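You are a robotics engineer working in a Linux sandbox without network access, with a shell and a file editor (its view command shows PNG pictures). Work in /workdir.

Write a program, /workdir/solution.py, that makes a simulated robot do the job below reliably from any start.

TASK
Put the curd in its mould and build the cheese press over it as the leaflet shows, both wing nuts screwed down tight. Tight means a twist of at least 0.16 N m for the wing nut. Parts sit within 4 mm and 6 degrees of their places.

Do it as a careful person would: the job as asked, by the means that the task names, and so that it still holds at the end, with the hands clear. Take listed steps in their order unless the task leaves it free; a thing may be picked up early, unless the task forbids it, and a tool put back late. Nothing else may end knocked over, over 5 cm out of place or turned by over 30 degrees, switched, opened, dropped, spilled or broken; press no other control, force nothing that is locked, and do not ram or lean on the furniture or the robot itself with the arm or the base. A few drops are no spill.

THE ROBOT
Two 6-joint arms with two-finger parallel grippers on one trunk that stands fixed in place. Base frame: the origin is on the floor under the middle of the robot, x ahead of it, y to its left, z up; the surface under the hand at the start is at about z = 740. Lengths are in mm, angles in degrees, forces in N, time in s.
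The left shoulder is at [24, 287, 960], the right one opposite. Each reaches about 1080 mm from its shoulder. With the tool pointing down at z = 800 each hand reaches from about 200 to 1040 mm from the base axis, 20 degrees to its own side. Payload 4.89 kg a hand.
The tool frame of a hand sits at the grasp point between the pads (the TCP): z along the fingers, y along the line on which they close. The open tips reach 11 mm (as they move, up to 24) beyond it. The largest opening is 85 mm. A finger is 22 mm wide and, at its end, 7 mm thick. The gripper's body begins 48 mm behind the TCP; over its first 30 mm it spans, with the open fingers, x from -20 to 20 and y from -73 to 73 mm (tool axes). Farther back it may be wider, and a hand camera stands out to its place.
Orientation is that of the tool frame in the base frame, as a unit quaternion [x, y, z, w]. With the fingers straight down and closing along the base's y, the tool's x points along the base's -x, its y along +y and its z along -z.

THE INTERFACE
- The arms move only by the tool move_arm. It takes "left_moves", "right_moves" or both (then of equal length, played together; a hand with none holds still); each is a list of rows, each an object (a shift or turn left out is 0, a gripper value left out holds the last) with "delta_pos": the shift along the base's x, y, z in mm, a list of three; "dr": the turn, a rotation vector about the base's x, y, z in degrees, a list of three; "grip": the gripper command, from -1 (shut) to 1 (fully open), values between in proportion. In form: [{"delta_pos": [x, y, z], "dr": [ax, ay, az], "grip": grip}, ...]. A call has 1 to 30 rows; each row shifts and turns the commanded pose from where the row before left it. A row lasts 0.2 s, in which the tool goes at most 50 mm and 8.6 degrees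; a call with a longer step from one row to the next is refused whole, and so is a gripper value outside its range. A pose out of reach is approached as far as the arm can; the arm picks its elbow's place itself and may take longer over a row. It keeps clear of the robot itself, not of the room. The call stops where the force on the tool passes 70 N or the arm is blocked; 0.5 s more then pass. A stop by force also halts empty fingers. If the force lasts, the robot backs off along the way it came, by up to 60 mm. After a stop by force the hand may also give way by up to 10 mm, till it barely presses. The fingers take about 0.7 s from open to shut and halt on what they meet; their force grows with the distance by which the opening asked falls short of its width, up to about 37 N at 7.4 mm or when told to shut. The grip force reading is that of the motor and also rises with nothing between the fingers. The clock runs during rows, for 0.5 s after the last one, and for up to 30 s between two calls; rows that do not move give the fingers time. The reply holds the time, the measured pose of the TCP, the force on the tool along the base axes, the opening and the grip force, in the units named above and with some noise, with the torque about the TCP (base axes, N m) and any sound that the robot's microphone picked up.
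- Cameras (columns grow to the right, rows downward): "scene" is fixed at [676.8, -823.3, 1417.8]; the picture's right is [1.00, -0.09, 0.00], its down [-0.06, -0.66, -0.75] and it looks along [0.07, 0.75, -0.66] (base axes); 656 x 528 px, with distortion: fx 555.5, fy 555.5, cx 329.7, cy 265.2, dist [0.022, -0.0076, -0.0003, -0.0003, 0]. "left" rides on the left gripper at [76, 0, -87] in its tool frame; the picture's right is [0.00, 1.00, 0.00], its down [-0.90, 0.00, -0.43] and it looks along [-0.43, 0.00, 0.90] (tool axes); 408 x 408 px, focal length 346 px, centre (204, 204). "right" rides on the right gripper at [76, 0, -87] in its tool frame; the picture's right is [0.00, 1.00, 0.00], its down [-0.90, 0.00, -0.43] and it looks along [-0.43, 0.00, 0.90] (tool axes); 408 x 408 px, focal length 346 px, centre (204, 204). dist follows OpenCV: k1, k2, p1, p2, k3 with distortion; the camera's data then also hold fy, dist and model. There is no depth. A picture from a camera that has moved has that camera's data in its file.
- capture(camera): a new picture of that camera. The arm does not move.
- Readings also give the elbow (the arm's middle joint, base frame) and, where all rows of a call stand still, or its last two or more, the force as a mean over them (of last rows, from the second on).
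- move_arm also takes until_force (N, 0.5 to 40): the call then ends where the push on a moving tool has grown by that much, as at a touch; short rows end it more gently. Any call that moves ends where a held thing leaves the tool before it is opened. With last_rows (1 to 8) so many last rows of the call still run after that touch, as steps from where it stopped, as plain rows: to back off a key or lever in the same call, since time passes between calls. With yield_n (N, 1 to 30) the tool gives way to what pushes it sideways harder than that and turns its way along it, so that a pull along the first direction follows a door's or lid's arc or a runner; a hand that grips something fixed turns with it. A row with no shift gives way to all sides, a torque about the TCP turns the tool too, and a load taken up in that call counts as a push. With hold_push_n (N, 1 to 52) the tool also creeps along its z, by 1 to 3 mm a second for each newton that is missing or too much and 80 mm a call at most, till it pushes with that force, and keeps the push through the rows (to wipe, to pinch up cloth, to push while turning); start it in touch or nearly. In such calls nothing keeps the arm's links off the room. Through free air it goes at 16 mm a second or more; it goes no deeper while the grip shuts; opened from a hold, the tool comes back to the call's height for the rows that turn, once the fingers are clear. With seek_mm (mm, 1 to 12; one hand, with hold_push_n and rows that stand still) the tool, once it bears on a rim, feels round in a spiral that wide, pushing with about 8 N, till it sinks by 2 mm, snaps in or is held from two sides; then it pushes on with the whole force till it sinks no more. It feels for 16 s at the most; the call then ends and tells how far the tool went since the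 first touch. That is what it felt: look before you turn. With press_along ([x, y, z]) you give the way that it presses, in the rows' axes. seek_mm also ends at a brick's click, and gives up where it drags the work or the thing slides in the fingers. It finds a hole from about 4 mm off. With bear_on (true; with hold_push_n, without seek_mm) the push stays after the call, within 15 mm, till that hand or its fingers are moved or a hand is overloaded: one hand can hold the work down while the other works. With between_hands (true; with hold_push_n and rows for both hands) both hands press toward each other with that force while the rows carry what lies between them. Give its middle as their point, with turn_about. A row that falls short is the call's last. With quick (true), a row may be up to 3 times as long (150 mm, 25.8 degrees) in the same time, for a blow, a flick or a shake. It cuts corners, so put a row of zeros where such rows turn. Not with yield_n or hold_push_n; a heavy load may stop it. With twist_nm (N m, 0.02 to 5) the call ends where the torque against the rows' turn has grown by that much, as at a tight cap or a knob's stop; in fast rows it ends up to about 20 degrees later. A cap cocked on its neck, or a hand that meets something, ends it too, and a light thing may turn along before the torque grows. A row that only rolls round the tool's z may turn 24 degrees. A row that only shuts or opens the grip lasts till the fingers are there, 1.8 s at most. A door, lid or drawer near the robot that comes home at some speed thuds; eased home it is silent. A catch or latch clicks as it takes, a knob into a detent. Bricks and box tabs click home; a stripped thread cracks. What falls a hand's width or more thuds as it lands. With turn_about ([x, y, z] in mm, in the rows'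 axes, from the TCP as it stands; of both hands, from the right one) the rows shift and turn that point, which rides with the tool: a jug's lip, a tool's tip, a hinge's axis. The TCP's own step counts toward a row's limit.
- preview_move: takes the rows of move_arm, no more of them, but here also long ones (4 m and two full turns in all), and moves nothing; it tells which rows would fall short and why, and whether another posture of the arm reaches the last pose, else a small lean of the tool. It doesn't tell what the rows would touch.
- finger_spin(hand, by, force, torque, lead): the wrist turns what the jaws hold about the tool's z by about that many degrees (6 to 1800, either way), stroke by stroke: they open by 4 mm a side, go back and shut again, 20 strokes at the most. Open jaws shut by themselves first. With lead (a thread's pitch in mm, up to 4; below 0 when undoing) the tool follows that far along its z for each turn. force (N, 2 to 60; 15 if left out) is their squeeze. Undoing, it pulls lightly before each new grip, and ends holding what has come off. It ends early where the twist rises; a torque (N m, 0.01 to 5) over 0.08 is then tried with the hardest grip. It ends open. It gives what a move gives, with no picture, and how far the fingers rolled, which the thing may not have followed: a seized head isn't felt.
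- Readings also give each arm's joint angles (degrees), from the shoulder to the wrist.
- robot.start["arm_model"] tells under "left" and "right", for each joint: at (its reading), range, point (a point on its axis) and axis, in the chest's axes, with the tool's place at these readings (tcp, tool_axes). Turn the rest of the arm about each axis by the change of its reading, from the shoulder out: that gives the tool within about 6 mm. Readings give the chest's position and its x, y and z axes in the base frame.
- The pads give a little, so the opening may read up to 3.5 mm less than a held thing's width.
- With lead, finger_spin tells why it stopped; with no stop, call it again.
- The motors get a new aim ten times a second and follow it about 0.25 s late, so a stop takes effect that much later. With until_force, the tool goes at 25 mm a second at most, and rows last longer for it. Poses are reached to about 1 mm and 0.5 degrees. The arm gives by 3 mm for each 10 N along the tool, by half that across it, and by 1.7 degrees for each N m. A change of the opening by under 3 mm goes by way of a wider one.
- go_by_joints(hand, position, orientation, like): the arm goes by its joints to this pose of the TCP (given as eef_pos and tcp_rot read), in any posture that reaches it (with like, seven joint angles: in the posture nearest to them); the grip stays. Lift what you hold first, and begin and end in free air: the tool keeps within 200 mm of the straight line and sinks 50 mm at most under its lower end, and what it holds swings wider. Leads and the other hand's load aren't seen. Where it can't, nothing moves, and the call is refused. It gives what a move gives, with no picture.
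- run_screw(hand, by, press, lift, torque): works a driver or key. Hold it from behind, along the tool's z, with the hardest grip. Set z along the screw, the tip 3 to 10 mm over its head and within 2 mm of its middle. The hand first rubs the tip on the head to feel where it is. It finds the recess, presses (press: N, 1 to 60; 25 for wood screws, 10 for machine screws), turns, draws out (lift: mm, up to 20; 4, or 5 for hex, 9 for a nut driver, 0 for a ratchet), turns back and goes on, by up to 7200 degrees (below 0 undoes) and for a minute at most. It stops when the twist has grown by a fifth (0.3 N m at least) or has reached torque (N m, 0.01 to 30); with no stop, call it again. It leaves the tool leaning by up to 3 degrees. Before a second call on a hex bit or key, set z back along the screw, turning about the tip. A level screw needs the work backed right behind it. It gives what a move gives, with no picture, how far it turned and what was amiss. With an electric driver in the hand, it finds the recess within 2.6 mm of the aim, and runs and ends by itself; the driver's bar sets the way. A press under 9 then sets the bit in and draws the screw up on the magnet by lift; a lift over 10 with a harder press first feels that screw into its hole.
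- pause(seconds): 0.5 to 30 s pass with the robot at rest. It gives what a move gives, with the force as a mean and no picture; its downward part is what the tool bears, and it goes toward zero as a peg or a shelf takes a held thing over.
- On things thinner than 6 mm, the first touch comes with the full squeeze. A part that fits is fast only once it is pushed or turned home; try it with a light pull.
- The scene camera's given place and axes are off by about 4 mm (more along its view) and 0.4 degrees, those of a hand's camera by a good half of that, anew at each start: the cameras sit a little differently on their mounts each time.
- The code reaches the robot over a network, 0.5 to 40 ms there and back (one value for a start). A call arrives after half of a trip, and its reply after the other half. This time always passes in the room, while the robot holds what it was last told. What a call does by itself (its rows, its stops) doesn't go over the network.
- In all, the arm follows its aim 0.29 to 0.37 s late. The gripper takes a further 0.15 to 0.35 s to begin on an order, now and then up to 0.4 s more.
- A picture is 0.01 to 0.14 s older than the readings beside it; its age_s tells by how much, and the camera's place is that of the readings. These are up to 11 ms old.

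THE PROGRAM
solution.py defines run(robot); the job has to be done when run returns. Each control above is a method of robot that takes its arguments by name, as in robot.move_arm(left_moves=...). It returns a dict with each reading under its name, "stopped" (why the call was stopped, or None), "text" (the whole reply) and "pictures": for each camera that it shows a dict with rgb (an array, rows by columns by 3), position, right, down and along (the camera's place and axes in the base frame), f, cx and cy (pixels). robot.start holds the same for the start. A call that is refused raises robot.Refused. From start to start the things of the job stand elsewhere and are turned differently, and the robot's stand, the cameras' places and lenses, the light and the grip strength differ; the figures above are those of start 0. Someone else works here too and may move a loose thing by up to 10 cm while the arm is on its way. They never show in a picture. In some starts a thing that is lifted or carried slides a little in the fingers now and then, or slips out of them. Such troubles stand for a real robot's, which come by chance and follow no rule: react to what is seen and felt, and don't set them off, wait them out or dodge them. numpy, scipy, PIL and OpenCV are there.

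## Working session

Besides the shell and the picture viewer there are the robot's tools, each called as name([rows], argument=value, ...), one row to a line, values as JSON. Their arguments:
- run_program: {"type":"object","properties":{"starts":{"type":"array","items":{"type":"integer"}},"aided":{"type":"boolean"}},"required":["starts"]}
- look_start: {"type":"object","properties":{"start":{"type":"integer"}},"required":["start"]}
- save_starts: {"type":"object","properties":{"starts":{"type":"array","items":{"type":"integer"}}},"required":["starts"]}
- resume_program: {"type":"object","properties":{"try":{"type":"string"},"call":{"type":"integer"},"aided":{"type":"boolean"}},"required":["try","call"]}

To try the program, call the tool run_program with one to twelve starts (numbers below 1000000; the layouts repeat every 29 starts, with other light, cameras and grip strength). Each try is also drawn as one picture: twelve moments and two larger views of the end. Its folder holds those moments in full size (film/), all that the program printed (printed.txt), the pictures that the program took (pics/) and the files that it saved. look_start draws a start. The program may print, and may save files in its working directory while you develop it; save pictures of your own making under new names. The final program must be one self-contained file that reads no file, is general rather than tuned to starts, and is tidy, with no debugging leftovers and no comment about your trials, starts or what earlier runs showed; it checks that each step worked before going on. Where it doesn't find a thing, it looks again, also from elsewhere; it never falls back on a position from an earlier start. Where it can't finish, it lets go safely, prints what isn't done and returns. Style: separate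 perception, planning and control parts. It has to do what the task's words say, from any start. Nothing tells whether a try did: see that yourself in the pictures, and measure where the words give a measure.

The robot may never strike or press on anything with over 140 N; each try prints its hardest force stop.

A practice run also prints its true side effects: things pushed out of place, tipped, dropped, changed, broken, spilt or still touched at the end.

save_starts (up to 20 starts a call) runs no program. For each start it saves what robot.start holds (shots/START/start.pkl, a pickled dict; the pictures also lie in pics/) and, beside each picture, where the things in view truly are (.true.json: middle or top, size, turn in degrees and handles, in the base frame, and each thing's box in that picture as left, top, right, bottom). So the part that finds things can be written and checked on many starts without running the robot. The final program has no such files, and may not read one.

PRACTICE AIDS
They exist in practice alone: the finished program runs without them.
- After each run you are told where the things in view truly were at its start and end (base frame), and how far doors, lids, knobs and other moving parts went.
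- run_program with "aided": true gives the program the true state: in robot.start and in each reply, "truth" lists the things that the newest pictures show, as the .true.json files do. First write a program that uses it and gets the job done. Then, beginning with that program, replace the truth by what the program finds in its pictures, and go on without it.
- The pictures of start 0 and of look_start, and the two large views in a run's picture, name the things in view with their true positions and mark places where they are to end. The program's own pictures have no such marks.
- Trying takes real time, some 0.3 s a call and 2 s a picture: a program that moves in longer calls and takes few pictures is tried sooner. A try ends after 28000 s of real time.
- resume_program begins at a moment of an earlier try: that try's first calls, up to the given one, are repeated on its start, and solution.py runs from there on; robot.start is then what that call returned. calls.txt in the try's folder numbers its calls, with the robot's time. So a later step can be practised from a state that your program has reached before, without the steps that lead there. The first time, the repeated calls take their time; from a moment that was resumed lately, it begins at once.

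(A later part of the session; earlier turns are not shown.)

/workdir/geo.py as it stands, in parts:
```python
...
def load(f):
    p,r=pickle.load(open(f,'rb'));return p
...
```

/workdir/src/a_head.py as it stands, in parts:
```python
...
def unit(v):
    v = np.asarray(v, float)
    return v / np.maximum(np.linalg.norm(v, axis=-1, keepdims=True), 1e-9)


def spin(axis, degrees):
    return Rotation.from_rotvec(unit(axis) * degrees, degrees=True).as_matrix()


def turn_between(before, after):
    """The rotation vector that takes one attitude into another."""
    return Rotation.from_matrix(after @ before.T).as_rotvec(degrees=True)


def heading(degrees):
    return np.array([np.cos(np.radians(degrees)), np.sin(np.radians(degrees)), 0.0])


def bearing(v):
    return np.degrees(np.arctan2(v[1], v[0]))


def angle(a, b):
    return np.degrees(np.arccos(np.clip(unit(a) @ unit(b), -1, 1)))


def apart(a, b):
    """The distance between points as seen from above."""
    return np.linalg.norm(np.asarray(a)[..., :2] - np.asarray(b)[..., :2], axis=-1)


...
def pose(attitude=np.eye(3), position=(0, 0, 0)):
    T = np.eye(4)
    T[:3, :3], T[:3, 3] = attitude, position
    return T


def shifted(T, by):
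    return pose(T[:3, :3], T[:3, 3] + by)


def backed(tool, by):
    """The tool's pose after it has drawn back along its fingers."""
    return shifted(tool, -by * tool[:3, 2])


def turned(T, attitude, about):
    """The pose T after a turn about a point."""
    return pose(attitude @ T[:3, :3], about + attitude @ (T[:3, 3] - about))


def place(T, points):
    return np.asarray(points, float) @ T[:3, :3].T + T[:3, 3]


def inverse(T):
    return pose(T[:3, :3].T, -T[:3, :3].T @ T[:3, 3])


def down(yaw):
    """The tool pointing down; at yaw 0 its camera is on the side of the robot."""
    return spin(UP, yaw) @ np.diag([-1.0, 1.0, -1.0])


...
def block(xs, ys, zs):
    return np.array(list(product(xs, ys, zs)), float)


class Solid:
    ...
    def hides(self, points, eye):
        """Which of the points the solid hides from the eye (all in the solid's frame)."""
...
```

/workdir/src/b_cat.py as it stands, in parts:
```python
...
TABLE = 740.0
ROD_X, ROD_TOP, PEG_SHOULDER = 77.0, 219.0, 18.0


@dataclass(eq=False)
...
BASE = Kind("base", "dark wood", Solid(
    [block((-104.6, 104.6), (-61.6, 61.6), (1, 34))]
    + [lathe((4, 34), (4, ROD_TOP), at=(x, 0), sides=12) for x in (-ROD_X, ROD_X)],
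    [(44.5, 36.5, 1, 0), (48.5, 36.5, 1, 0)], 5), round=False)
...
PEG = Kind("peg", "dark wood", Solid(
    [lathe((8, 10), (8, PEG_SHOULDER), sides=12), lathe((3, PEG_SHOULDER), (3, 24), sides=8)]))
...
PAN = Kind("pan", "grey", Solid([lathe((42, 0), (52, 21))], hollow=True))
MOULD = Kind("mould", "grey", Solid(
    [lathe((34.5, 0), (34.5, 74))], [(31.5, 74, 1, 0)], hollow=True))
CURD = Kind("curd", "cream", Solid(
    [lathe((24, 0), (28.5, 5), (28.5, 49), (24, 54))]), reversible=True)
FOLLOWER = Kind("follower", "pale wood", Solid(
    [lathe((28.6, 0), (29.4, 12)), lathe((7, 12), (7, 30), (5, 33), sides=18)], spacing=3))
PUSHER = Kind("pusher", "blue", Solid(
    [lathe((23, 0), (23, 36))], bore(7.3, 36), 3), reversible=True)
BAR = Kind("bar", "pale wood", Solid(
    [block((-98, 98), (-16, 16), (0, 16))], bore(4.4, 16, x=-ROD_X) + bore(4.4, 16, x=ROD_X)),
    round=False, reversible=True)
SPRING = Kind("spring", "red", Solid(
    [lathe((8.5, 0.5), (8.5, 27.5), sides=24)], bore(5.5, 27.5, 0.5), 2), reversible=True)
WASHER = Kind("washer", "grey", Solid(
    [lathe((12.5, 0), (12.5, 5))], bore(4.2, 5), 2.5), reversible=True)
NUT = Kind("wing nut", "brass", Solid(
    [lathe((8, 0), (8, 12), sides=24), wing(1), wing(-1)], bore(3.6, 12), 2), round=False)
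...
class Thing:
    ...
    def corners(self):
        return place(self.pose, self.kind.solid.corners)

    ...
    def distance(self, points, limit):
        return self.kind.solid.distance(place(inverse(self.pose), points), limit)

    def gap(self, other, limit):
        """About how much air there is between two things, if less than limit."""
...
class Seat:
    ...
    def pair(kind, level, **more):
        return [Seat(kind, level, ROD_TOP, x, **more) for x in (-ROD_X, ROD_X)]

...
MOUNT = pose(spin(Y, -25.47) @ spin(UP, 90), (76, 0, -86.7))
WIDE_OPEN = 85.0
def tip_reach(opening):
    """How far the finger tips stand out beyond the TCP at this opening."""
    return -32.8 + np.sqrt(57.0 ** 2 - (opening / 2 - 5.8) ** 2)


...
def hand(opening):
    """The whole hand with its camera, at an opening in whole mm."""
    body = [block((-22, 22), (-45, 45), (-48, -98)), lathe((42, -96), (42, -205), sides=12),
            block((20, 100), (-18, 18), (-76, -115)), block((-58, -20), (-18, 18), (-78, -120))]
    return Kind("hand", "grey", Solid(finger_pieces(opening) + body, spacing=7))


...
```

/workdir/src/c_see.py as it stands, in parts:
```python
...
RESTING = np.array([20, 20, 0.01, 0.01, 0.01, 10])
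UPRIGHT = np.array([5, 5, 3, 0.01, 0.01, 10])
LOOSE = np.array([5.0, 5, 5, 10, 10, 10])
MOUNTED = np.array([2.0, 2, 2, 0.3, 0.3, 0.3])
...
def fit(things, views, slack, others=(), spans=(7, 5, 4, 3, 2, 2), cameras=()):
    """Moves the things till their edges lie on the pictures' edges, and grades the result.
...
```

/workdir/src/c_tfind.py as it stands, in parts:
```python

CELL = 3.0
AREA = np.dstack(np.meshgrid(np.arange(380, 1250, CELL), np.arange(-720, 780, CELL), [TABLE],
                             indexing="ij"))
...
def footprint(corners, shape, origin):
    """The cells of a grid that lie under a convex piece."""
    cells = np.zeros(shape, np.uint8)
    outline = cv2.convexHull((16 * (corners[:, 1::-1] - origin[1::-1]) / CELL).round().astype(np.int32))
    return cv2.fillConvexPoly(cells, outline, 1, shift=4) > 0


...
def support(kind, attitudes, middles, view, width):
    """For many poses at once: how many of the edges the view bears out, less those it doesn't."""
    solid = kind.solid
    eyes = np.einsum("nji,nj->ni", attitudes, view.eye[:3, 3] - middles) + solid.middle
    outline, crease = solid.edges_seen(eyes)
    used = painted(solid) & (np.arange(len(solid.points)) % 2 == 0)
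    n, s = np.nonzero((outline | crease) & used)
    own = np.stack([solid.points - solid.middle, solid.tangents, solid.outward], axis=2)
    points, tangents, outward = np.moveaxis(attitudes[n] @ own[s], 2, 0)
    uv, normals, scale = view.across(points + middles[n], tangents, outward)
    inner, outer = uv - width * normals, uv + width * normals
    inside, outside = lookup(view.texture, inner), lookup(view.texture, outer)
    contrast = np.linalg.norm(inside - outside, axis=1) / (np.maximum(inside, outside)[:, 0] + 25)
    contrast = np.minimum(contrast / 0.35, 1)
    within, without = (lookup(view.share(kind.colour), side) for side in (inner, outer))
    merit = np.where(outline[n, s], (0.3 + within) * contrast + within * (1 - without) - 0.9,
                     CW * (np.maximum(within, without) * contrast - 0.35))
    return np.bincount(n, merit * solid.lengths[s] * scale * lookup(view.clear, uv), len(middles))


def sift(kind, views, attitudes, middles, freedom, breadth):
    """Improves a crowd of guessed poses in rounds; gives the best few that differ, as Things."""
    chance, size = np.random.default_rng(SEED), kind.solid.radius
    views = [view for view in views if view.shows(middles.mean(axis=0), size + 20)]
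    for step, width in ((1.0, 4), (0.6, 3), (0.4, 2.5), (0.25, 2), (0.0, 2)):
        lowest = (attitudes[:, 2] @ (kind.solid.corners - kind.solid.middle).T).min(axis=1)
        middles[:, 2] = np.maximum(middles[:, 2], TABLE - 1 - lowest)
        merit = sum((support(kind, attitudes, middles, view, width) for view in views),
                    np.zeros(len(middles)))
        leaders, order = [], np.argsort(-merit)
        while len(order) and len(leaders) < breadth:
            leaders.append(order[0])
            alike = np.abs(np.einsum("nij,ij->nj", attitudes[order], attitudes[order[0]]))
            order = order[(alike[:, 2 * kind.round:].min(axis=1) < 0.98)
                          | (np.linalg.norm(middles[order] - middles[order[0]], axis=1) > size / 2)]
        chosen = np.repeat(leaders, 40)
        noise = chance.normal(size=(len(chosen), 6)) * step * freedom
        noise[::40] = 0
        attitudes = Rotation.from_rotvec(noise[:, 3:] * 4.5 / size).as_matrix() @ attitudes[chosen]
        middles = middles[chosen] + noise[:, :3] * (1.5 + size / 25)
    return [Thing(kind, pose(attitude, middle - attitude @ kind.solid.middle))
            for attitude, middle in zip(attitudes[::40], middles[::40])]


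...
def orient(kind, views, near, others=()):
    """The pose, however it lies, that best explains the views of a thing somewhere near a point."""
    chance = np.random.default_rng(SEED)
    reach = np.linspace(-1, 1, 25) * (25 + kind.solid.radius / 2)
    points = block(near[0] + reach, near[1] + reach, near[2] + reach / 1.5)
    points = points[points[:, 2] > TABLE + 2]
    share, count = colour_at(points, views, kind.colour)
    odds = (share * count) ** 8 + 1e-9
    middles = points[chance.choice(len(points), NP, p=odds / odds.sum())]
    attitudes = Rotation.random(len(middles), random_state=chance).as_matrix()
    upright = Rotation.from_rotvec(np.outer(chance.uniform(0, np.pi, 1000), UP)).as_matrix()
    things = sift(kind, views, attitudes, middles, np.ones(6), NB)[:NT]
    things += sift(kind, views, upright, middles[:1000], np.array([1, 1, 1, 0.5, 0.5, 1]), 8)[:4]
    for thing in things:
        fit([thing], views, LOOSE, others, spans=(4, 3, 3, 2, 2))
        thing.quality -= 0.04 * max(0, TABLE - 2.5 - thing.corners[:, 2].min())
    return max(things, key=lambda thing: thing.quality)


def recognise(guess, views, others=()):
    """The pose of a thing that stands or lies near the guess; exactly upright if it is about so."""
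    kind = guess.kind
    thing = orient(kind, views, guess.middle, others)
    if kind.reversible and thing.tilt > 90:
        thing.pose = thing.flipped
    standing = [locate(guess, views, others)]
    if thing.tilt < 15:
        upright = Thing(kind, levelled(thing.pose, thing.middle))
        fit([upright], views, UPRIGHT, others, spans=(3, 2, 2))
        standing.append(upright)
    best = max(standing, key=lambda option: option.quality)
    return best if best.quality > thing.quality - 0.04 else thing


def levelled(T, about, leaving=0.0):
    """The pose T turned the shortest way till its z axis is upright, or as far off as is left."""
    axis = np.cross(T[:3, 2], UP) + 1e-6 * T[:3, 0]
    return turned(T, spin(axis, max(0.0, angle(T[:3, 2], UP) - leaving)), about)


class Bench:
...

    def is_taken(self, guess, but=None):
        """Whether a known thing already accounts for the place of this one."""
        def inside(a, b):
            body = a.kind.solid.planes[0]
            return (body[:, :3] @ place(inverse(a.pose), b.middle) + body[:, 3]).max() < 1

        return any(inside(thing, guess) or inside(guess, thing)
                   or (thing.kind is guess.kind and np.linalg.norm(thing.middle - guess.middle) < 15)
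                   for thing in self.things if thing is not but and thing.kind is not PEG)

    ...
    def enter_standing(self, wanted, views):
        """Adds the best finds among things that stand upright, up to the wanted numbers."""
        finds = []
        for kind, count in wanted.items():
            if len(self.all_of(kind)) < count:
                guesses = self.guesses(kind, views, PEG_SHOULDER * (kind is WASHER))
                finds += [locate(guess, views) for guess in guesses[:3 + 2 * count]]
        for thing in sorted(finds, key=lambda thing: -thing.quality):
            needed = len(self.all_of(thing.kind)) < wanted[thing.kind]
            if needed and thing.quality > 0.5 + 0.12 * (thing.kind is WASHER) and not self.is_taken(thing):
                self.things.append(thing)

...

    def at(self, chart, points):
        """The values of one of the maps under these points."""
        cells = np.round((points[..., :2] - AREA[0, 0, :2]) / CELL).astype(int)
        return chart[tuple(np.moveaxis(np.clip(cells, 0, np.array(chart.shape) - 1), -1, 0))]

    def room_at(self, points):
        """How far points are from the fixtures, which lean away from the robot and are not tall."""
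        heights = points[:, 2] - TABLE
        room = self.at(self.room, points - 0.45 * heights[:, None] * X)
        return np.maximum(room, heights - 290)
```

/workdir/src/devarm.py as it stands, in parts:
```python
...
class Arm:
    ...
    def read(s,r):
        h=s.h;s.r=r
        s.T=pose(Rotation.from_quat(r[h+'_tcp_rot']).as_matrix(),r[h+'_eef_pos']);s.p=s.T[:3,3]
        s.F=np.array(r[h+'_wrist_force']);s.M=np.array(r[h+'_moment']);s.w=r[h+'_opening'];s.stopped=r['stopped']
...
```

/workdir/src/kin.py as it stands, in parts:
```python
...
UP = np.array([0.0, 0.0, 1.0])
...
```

```bash
cd /workdir && grep "grip \|put  \|open " runs/013_start24/log.txt | head -18 | cut -c1-150; python3 - <<'E'
p='src/c_tfind.py';s=open(p).read()
s=s.replace("CW * (np.maximum(within, without) * contrast - 0.35))","0.5 * np.maximum(within, without) * contrast - 0.17)")
s=s.replace("    chance, size = np.random.default_rng(SEED), kind.solid.radius\n","    size = kind.solid.radius\n")
s=s.replace("    chance = np.random.default_rng(SEED)\n","")
s=s.replace("chance.","CHANCE.").replace("random_state=chance","random_state=CHANCE")
s=s.replace("len(points), NP,","len(points), 6000,").replace("np.ones(6), NB)[:NT]","np.ones(6), 40)[:16]")
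s=s.replace("CELL = 3.0\n","CHANCE = np.random.default_rng(0)\nCELL = 3.0\n")
s=s.replace('''        fit([upright], views, UPRIGHT, others, spans=(3, 2, 2))
        standing.append(upright)
''','''        fit([upright], views, UPRIGHT, others, spans=(3, 2, 2))
        off = min(TABLE + LEVELS - upright.pose[2, 3], key=abs)
        if abs(off) < 3:
            upright.pose = shifted(upright.pose, off * UP)
            fit([upright], views, RESTING, others, spans=(2, 2))
        standing.append(upright)
''')
s=s.replace('''        def inside(a, b):
            body = a.kind.solid.planes[0]
            return''','''        def inside(a, b):
            if a.kind.solid.hollow and a.kind.colour != b.kind.colour:
                return False
            body = a.kind.solid.planes[0]
            return''')
s=s.replace("def is_taken(self, guess, but=None):","def is_taken(self, guess):").replace("if thing is not but and thing.kind is not PEG)","if thing.kind is not PEG)")
s=s.replace("thing.quality > 0.5 + 0.12 * (thing.kind is WASHER)","thing.quality > (0.62 if thing.kind is WASHER else 0.46)")
s=s.replace('''    def at(self, chart, points):''','''    def level_under(self, point, but):
        """The height of the highest surface below a point."""
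        column = np.array([[*point[:2], z] for z in np.arange(TABLE, point[2], 3)])
        solid = [thing.corners[:len(thing.kind.solid.pieces[0]), 2].max() for thing in self.things
                 if thing is not but and len(column) and thing.distance(column, 1) < 0]
        return max([TABLE] + solid)

    def at(self, chart, points):''')
s+='''

def refit(thing, views, others):
    """Corrects the pose of a thing that should be about where it was; gives the fit's quality."""
    again = Thing(thing.kind, thing.pose)
    others = [other for other in others if other is not thing]
    fit([again], views, RESTING if thing.tilt < 0.5 else LOOSE / 10, others, spans=(6, 4, 3, 2, 2))
    return again


def refit_held(thing, view, others):
    """The held thing as the view shows it: slid down between the pads, or else shifted anyhow."""
    others = [other for other in others if other is not thing]
    options = []
    for slide in range(0, 16, 3):
        option = Thing(thing.kind, shifted(thing.pose, -slide * UP))
        fit([option], [view], SLIDING, others, spans=(4, 3, 2))
        option.quality -= 0.006 * slide
        options.append(option)
    slid = max(options, key=lambda option: option.quality)
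    askew = Thing(thing.kind, slid.pose)
    fit([askew], [view], LOOSE, others)
    return askew if askew.quality > slid.quality + 0.1 * (thing.kind is not PAN) else slid
'''
s=s.replace('''    """Corrects the pose of a thing that should be about where it was; gives the fit's quality."""''','''    """A thing that should be about where it was, as the views show it."""''')
open(p,'w').write(s)
p='src/c_see.py';s=open(p).read()
s=s.replace('''LOOSE = np.array''','''SLIDING = np.array([0.01, 0.01, 6, 0.01, 0.01, 0.01])
LOOSE = np.array''')
open(p,'w').write(s)
p='src/b_cat.py';s=open(p).read()
s=s.replace('''ROD_X, ROD_TOP, PEG_SHOULDER = 77.0, 219.0, 18.0
''','''ROD_X, ROD_TOP, PEG_SHOULDER = 77.0, 219.0, 18.0
LEVELS = np.array([0, 10, 16, PEG_SHOULDER])  # table, peg board, bar, peg
''')
open(p,'w').write(s)
E
cat > src/d_plan.py <<'E'


# ------------------------------------------------------------------------------------------------
# Planning
# ------------------------------------------------------------------------------------------------

APPROACH = 45.0  # from how far back the hand comes straight in


class Linkage:
    """The geometry of one arm, in the posture that it starts in."""
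    UPPER, FORE, OFFSET, WRIST, TOOL, GIRTH = 425.0, 392.0, 134.0, 100.0, 242.0, 47.0
    LOW = np.array([-165, -90, 10, -60, 15, -166.0])
    HIGH = np.array([165, 108, 158, 268, 165, 166.0])

    def __init__(self, shoulder):
        self.shoulder, self.side = shoulder, np.sign(shoulder[1])

    def joints(self, T):
        """The six joint angles for a pose of the tool; the elbow is straight if it is too far."""
        x, z = T[:3, 0], T[:3, 2]
        wrist = T[:3, 3] - self.TOOL * z - self.shoulder
        reach = np.sqrt(max(wrist[:2] @ wrist[:2] - self.OFFSET ** 2, 1))
        swivel = bearing(wrist) + np.degrees(np.arctan2(self.side * self.OFFSET, reach))
        ahead, aside = heading(swivel), heading(swivel + 90)
        dip = np.arctan2(-z[2], z @ ahead)
        link = np.sin(dip) * ahead + np.cos(dip) * UP
        out, up = reach - self.WRIST * np.sin(dip), wrist[2] - self.WRIST * np.cos(dip)
        bend = (out ** 2 + up ** 2 - self.UPPER ** 2 - self.FORE ** 2) / (2 * self.UPPER * self.FORE)
        elbow = np.arccos(np.clip(bend, -1, 1))
        lift = np.arctan2(out, up) - np.arctan2(self.FORE * np.sin(elbow),
                                                self.UPPER + self.FORE * np.cos(elbow))
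        swing = np.arccos(np.clip(-self.side * (z @ aside), -1, 1))
        roll = np.arctan2(self.side * (np.cross(link, x) @ z), -link @ x)
        angles = np.degrees([lift, elbow, lift + elbow + np.pi / 2 - dip, swing, roll])
        return np.array([-self.side * swivel, *angles])

    def reaches(self, T):
        q = self.joints(T)
        return bool(np.all((q > self.LOW) & (q < self.HIGH)))

    def turn_left(self, T):
        """How far the wrist can still turn clockwise."""
        return self.side * self.joints(T)[5] + self.HIGH[5]

    def drawn_in(self, T):
        """The pose itself, or one as much nearer to the shoulder as it takes to reach it."""
        for _ in range(50):
            if self.joints(T)[2] > self.LOW[2]:
                break
            T = shifted(T, 4 * unit((self.shoulder - T[:3, 3]) * FLAT))
        return T

    def _axes(self, q):
        ahead, aside = heading(-self.side * q[0]), heading(90 - self.side * q[0])
        slopes = np.radians([q[1], q[1] + q[2], q[1] + q[2] - q[3] + 90, q[1] + q[2] - q[3] + 180])
        return -self.side * aside, np.outer(np.sin(slopes), ahead) + np.outer(np.cos(slopes), UP)

    def attitude(self, q):
        inward, (_, _, link, forward) = self._axes(q)
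        z = np.sin(np.radians(q[4])) * forward + np.cos(np.radians(q[4])) * inward
        x = spin(-self.side * z, q[5]) @ -link
        return np.stack([x, np.cross(z, x), z], axis=1)

    def spine(self, T):
        """Points along the middle of the forearm and the wrist."""
        inward, (upper, fore, link, _) = self._axes(self.joints(T))
        legs = [self.shoulder + self.UPPER * upper, self.FORE * fore, self.OFFSET * inward,
                self.WRIST * link]
        bends = np.cumsum(legs, axis=0)
        return np.concatenate([np.linspace(a, b, 12) for a, b in zip(bends, bends[1:])])


@dataclass(eq=False)
class Grip:
    """A place to pinch a part: its y is the closing line, its z the plain way in; depth is how
    far the finger tips best go past it."""
    frame: np.ndarray
    width: float
    depth: float


def grip(at, width, depth, attitude=down(0)):
    return Grip(pose(attitude, at), width, depth)


END_ON = down(0) @ spin(X, 90)

# The first grip of each kind is the one to build with; the others serve to lay it out afresh.
GRIPS = {
    PAN: [grip((0, 49, 16), 2, 8, spin(X, -23) @ down(0))],
    MOULD: [grip((0, 0, 60), 69, 18)],
    CURD: [grip((0, 0, 43), 57, 10)],
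    FOLLOWER: [grip((0, 0, 24), 14, 9), grip((0, 0, 6), 59, 6)],
    PUSHER: [grip((0, 0, 23), 46, 12)],
    BAR: [grip((-8, 0, 9), 32, 7), grip((50, 0, 9), 32, 7), grip((-50, 0, 9), 32, 7),
          grip((0, 0, 8), 16, 10, END_ON)],
    SPRING: [grip((0, 0, 18), 17.5, 10), grip((0, 0, 14), 28, 7, END_ON)],
    WASHER: [grip((0, 0, 3), 25, 4)],
    NUT: [grip((0, 0, 7), 16, 5.5), grip((0, 0, 18), 42, 8, down(90)), grip((0, 0, 9), 18, 7, END_ON)],
}


@dataclass(eq=False)
class Grasp:
    """start is the part's pose, chosen among those that look alike; hold is the tool's pose in it."""
    link: Linkage
    start: np.ndarray
    hold: np.ndarray
    width: float
    opening: float


def cheapest(options, extra_cost):
    """Of (cost, option) pairs, the one that is cheapest with its extra cost added, or None."""
    best = None
    for cost, option in sorted(options, key=lambda pair: pair[0]):
        if best and cost >= best[0]:
            break
        cost += extra_cost(option)
        if cost < (best[0] if best else np.inf):
            best = cost, option
    return best


def lowest(tool, opening):
    return (hand(round(opening)).solid.corners @ tool[2, :3]).min() + tool[2, 3]


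def gaps(bench, link, tool, opening, ignored=(), load=None, limit=12.0):
    """The air that the arm, the hand and its load leave to each obstacle, up to a limit."""
    movers = [Thing(hand(round(opening)), tool)] + ([load] if load else [])
    spine = link.spine(tool)
    found = [min(thing.distance(spine, link.GIRTH + limit) - link.GIRTH,
                 *(mover.gap(thing, limit) for mover in movers))
             for thing in bench.things if thing not in ignored]
    found += [bench.room_at(np.concatenate([mover.corners for mover in movers])).min(),
              bench.room_at(spine).min() - link.GIRTH, spine[:, 2].min() - link.GIRTH - TABLE - 15]
    return np.minimum(found, limit)


def crowding(bench, link, tool, width, opening, ignored):
    """What it costs to come in to this pose open and to close there; infinite if it can't be."""
    if not (link.reaches(tool) and link.reaches(backed(tool, APPROACH))):
        return np.inf
    least = np.inf
    for back, wide in ((0, opening), (0, width), (APPROACH / 2, opening), (APPROACH, opening)):
        least = np.minimum(least, gaps(bench, link, backed(tool, back), wide, ignored))
        if least.min() < 0.8:
            return np.inf
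    q = link.joints(tool)
    return 9 * np.sum((1 - least / 12) ** 3) + abs(q[5]) / 120 + max(0, 30 - q[2]) / 20


def holds(thing, plain):
    """The (cost, start, hold, grip) of ways to pinch a thing; plain ones are those to build with."""
    kind = thing.kind
    ends = [thing.pose] + [thing.flipped] * (kind.reversible and thing.tilt > 45)
    starts = [end @ pose(spin(UP, yaw)) for end in ends
              for yaw in range(0, 360, 15 if kind.round else 180)]
    leans = [(roll, pose(spin(Y, pitch) @ spin(X, roll)))
             for pitch in ((0,) if plain else range(0, 360, 10))
             for roll in ((0,) if plain or kind.round else (0, -9, 9, -17, 17))]
    grips = enumerate(GRIPS[kind][:1] if plain else GRIPS[kind])
    for (rank, pinch), start, (roll, lean) in product(grips, starts, leans):
        frame = start @ pinch.frame @ lean
        slant, skew, steep = frame[2, :3] * [1, 1, -1]
        if steep < 0.5 or abs(skew) > 0.42:
            continue
        touches = place(start @ pinch.frame, np.outer([1, -1], Y) * pinch.width / 2)
        tip, height = tip_reach(pinch.width), touches[:, 2].min() - TABLE - 0.6
        aside = np.sign(slant) * max(0, 11 - height / (abs(slant) + steep)) * (abs(slant) > 0.15)
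        tool = frame @ pose(position=(aside, 0, pinch.depth - tip))
        tool = backed(tool, max(0, TABLE + 0.6 - lowest(tool, pinch.width)) / steep)
        for shy in (0, 3, 6):
            within = place(inverse(backed(tool, shy)), touches)
            cover = min(tip - within[:, 2].max(), 11 - abs(aside))
            if cover > 0.6:
                cost = (np.degrees(np.arccos(min(steep, 1))) / 12 + abs(roll) / 5 + 1.5 * rank
                        + 0.7 * shy + 0.8 * max(0, 4 - cover))
                yield cost, start, inverse(start) @ backed(tool, shy), pinch


def grasps(links, options):
    """Each way to pinch a thing with each arm, the fingers opened wide or just enough."""
    for (cost, start, hold, pinch), link, spare in product(options, links, (19, 10)):
        opening = min(pinch.width + spare, WIDE_OPEN)
        reach = apart(start[:3, 3], link.shoulder)
        yield cost + 2.5 * (spare < 19) + reach / 400, Grasp(link, start, hold, pinch.width, opening)


def picking_cost(bench, thing, grasp):
    tool = grasp.start @ grasp.hold
    if lowest(tool, grasp.opening) < TABLE + 0.3 or not grasp.link.reaches(tool):
        return np.inf
    if thing.kind is not PAN and Thing(hand(round(grasp.opening)), tool).gap(thing, 3) < 1:
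        return np.inf
    return crowding(bench, grasp.link, tool, grasp.width, grasp.opening, [thing])


def seatings(bench, link, seat, target, hold, ignored):
    """The cost and the yaw with which this arm best brings a part to its seat, or None."""
    width = GRIPS[seat.kind][0].width
    options = []
    for yaw in range(0, 360, 180 if seat.kind is BAR else 10):
        tool = target @ pose(spin(UP, yaw)) @ hold
        if link.reaches(shifted(tool, UP * (seat.entry - seat.level + 25))):
            options.append((abs(link.turn_left(tool) - 315) / 10 * (seat.kind is NUT), yaw))
    return cheapest(options, lambda yaw: crowding(
        bench, link, target @ pose(spin(UP, yaw)) @ hold, width, width + 10, ignored))


def builders(bench, links, seat, target, built):
    """The arms that can bring a part to this seat, each with what that costs."""
    pinch = GRIPS[seat.kind][0]
    hold = backed(pinch.frame, tip_reach(pinch.width) - pinch.depth)
    found = {link: seatings(bench, link, seat, target, hold, built) for link in links}
    return {link: best[0] for link, best in found.items() if best}


def plan_plain_grasp(bench, able, thing):
    """The cost and the grasp with which a thing can go straight to its seat, or None."""
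    if thing.tilt > 0.5:
        return None
    options = [(cost + able[grasp.link], grasp) for cost, grasp in grasps(able, holds(thing, True))]
    return cheapest(options, lambda grasp: picking_cost(bench, thing, grasp))


def laid_out(thing, start, hold, width, opening):
    """The most upright pose on the table that the hand can give a thing with this hold."""
    for leaving in (0, 10, 20, 30, 45, 60, 75, 90, 180):
        rest = Thing(thing.kind, levelled(start, start[:3, 3], leaving))
        rest.pose = shifted(rest.pose, UP * (TABLE - rest.corners[:, 2].min()))
        tool = rest.pose @ hold
        if tool[2, 2] < -0.45 and min(lowest(tool, width), lowest(tool, opening)) > TABLE - 0.2:
            return rest
    return None


def free_places(bench, thing, links, avoided):
    """The (cost, point) of open places on the table that the arms reach with ease."""
    taken = (bench.room <= 0) | (bench.inland < 25)
    for other in [other for other in bench.things if other is not thing] + list(avoided):
        taken |= footprint(other.corners, taken.shape, AREA[0, 0])
    space = CELL * ndimage.distance_transform_edt(~taken) - thing.kind.solid.half[:2].min()
    cost = np.maximum(0, 75 - space) / 8 + apart(AREA, thing.middle) / 120
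    for link in links:
        far = apart(AREA, link.shoulder)
        cost += np.maximum(0, np.abs(far - 640) - 170) / 25 + np.maximum(0, far - 885) / 3
    cost[space < 14] = np.inf
    for _ in range(10):
        cell = np.unravel_index(np.argmin(cost), cost.shape)
        if np.isfinite(cost[cell]):
            yield cost[cell], AREA[cell]
            cost[apart(AREA, AREA[cell]) < 40] = np.inf


def plan_rest(bench, thing, grasp, builder, avoided=()):
    """A pose on open table to which the grasp can bring the thing, handy for the builder, or None."""
    rest = laid_out(thing, grasp.start, grasp.hold, grasp.width, grasp.opening)
    if rest is None:
        return None
    options = []
    for cost, point in free_places(bench, thing, {grasp.link, builder}, avoided):
        over = pose(down(0), point + UP * 28)
        cost += 15 * (gaps(bench, builder, over, 30, [thing]).min() < 1)
        moved = shifted(rest.pose, (point - rest.middle) * FLAT)
        options += [(cost + abs(yaw) / 150, turned(moved, spin(UP, yaw), point))
                    for yaw in range(-180, 180, 20)]

    def extra_cost(goal):
        there = Thing(thing.kind, goal)
        if not grasp.link.reaches(goal @ grasp.hold) or bench.at(bench.inland, there.corners).min() < 12:
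            return np.inf
        air = min(there.gap(other, 30) for other in bench.things + list(avoided) if other is not thing)
        if min(air, bench.room_at(there.corners).min()) < 12:
            return np.inf
        return (30 - air) / 6 + crowding(bench, grasp.link, goal @ grasp.hold, grasp.width,
                                         grasp.opening, [thing])

    best = cheapest(options, extra_cost)
    return best and best[1]


def plan_laying_out(bench, links, thing, builder, avoided=()):
    """A grasp and a goal that leave the thing in the open and as upright as can be, or None."""
    options = []
    for cost, start, hold, pinch in holds(thing, False):
        rest = laid_out(thing, start, hold, pinch.width, min(pinch.width + 19, WIDE_OPEN))
        if rest:
            lean = angle((rest.pose @ hold)[:3, 2], -UP)
            options.append((cost + lean / 25 + rest.tilt / 7 + 14 * (rest.tilt > 25), start, hold, pinch))
    options = [(cost + 2 * (grasp.link is not builder), grasp) for cost, grasp in grasps(links, options)]
    for _ in range(6):
        best = cheapest(options, lambda grasp: picking_cost(bench, thing, grasp))
        if best is None:
            return None
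        grasp = best[1]
        goal = plan_rest(bench, thing, grasp, builder, avoided)
        if goal is not None:
            return grasp, goal
        options = [(cost, other) for cost, other in options if other.link is not grasp.link
                   or angle(other.hold[:3, 2], grasp.hold[:3, 2]) > 5]
    return None


def plan_views(bench, link, thing):
    """Up to three poses of the tool from which its camera sees the thing from well-spread sides."""
    options = []
    for yaw, lean, further in product(range(0, 360, 20), (0, 15, 30), (0, 60, 140)):
        attitude = down(yaw) @ spin(Y, -lean)
        sight = attitude @ MOUNT[:3, 2]
        eye = thing.middle - sight * (150 + thing.kind.solid.radius + further)
        tool = pose(attitude, eye - attitude @ MOUNT[:3, 3])
        if link.reaches(tool) and lowest(tool, WIDE_OPEN) > thing.corners[:, 2].max() + 25:
            options.append((lean / 8 + further / 30 + abs(link.joints(tool)[5]) / 60, tool))

    def extra_cost(tool):
        eye = (tool @ MOUNT)[:3, 3]
        top = thing.middle + UP * thing.kind.solid.half[2]
        hidden = any(other.kind.solid.hides(place(inverse(other.pose), [top]),
                                            place(inverse(other.pose), eye))[0]
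                     for other in bench.things if other is not thing)
        if gaps(bench, link, tool, WIDE_OPEN, limit=20).min() < 20:
            return np.inf
        return 8 * hidden

    chosen = []
    for _ in range(3):
        sights = [(tool @ MOUNT)[:3, 2] for tool in chosen]
        nearness = [max([0] + [40 - angle((tool @ MOUNT)[:3, 2], sight) for sight in sights])
                    for _, tool in options]
        best = cheapest([(cost + near / 3, tool) for (cost, tool), near in zip(options, nearness)
                         if near < 30], extra_cost)
        chosen += [best[1]] if best else []
    return sorted(chosen, key=lambda tool: link.joints(tool)[5])


def plan_route(bench, link, start, goal, opening, floor, load=None):
    """Poses that lead straight up, across no higher than the way demands, and down to the goal."""
    first, last = link.joints(start), link.joints(goal)
    turn = max(np.abs(last - first)[4:].max() - 30, np.linalg.norm(turn_between(start[:3, :3], goal[:3, :3])))
    count = int(max(apart(start[:3, 3], goal[:3, 3]) / 24, turn / 8)) + 1
    line = [pose(link.attitude(q), at * FLAT) for q, at in
            zip(np.linspace(first, last, count + 1), np.linspace(start[:3, 3], goal[:3, 3], count + 1))]

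    def is_clear(tool):
        carried = load and Thing(load.kind, tool @ inverse(start) @ load.pose)
        if min(lowest(tool, opening), carried.corners[:, 2].min() if load else np.inf) < floor:
            return False
        return gaps(bench, link, tool, opening, [load], carried, 22).min() >= 22

    heights = []
    for T in line:
        height = max(min(start[2, 3], goal[2, 3]), heights[-1] - 30 if heights else start[2, 3])
        while height < TABLE + 380 and not is_clear(link.drawn_in(shifted(T, UP * height))):
            height += 10
        heights.append(height)
    heights[-1] = max(heights[-1], goal[2, 3])
    steps = np.abs(np.subtract.outer(np.arange(count + 1), np.arange(count + 1)))
    heights = np.max(heights - 30 * np.maximum(steps - 1, 0), axis=1)
    return [link.drawn_in(shifted(T, UP * height)) for T, height in zip(line, heights)] + [goal]


def plan_drag(bench, links, base, loose):
    """The least shift of the base that brings both rods within reach, and the parts in its way."""
    tops = place(base.pose, block((-ROD_X, 0, ROD_X), (0,), (ROD_TOP + 75,)))
    shifts = [length * heading(way) for length in range(10, 160, 10) for way in range(0, 360, 15)]
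    options = [(np.linalg.norm(shift), shift) for shift in [np.zeros(3)] + shifts
               if all(any(link.reaches(pose(down(0), top + shift)) for link in links) for top in tops)]

    def in_the_way(shift):
        sweep = [Thing(BASE, shifted(base.pose, share * shift)) for share in (0.3, 0.65, 1)]
        return [thing for thing in bench.things if thing is not base and shift.any()
                and min(thing.gap(ghost, 20) for ghost in sweep) < min(20, thing.gap(base, 20) - 1)]

    def extra_cost(shift):
        there = Thing(BASE, shifted(base.pose, shift))
        fixed = [thing.gap(there, 20) for thing in in_the_way(shift) if thing not in loose]
        if shift.any() and min(fixed + [bench.at(bench.inland, there.corners).min()]) < 10:
            return np.inf
        return 30 * len(in_the_way(shift))

    best = cheapest(options, extra_cost)
    return best and (best[1], in_the_way(best[1]))
E
```

```text
pan grip     t=12.7 p=[631.5 199.1 771.6] aim=[ 0.5  0.2 -0.5] F=[ 0.1 -0.9  0.9] M=[-0.21 -0.06 -0.02] w=4.5 gf=19.5  
pan put      t=25.8 p=[700.8 -17.7 807.2] aim=[0. 0. 0.] F=[-1.2  0.   0.7] M=[-0.1  -0.01 -0.04] w=4.5 gf=19.0 stopped in row 10 (left hand): the for
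open         t=27.1 p=[700.4 -17.  806.5] aim=[ 0.4 -0.7  0.7] F=[-0.2 -0.3 -0.2] M=[0.   0.02 0.  ] w=13.8 gf=0.1  
mould grip   t=43.2 p=[508.8 142.1 804.5] aim=[ 0.2 -0.1  1. ] F=[0.  1.2 3.2] M=[0.01 0.03 0.02] w=68.6 gf=21.9  
mould put    t=58.3 p=[737.  -57.4 842.9] aim=[0. 0. 0.] F=[-0.5  0.7  0.6] M=[ 0.06 -0.03 -0.01] w=68.6 gf=21.4 stopped in row 19 (left hand): the fo
open         t=59.5 p=[737.  -57.4 842.9] aim=[0. 0. 0.] F=[0.4 0.1 0.7] M=[ 0.04  0.01 -0.02] w=78.2 gf=0.1  
curd grip    t=79.2 p=[843.5 291.8 798.1] aim=[-0.5  0.2 -0.1] F=[ 0.   0.8 -0.4] M=[ 0.    0.03 -0.02] w=56.9 gf=22.4  
curd put     t=95.9 p=[738.7 -57.7 875. ] aim=[-1.7  0.7 -1. ] F=[ 1.3  0.5 -1.1] M=[ 0.02  0.01 -0.01] w=56.9 gf=22.2  
open         t=97.1 p=[738.8 -57.7 875. ] aim=[-1.8  0.7 -1. ] F=[1.1 0.  0.3] M=[0.02 0.01 0.03] w=65.7 gf=0.2  
foll grip    t=112.4 p=[635.6 370.6 780. ] aim=[-0.6  1.4 -1. ] F=[-0.2  0.5  0.9] M=[-0.02 -0.01  0.  ] w=14.0 gf=21.8  
foll put     t=125.1 p=[738.4 -55.6 875.8] aim=[0. 0. 0.] F=[-0.1 -0.7  0.9] M=[0.03 0.   0.  ] w=14.0 gf=21.8 stopped in row 17 (left hand): the forc
open         t=126.3 p=[738.4 -55.6 875.8] aim=[0. 0. 0.] F=[ 0.1 -0.2  0.3] M=[ 0.02 -0.01  0.02] w=21.8 gf=0.1  
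push grip    t=142.7 p=[751.7 272.3 778.2] aim=[-0.7  0.7  1.8] F=[0.7 0.1 2.5] M=[-0.03  0.01  0.02] w=45.3 gf=21.8  
push put     t=157.8 p=[737.9 -57.  886. ] aim=[0. 0. 0.] F=[0.7 0.1 1.1] M=[-0.01 -0.01  0.01] w=45.3 gf=22.3 stopped in row 19 (left hand): the forc
open         t=159.5 p=[737.2 -57.3 885.9] aim=[0.7 0.3 0.1] F=[0.3 0.7 0. ] M=[ 0.02 -0.02  0.01] w=55.6 gf=0.1  
bar1 grip    t=179.2 p=[ 752.1 -364.7  765.8] aim=[-0.1  3.7  0.6] F=[-0.9  0.   0.5] M=[0.09 0.   0.06] w=32.0 gf=21.3  
spr0 grip    t=221.1 p=[563.9 -92.7 775.9] aim=[-0.9 -0.3  1.1] F=[-0.1 -1.1  1. ] M=[-0.02 -0.02 -0.04] w=17.7 gf=22.0  
spr1 grip    t=251.5 p=[ 700.4 -210.3  776.5] aim=[-1.4  1.3  0.5] F=[ 2.3 -2.5  0.7] M=[ 0.27  0.22 -0.17] w=17.0 gf=22.0  
```

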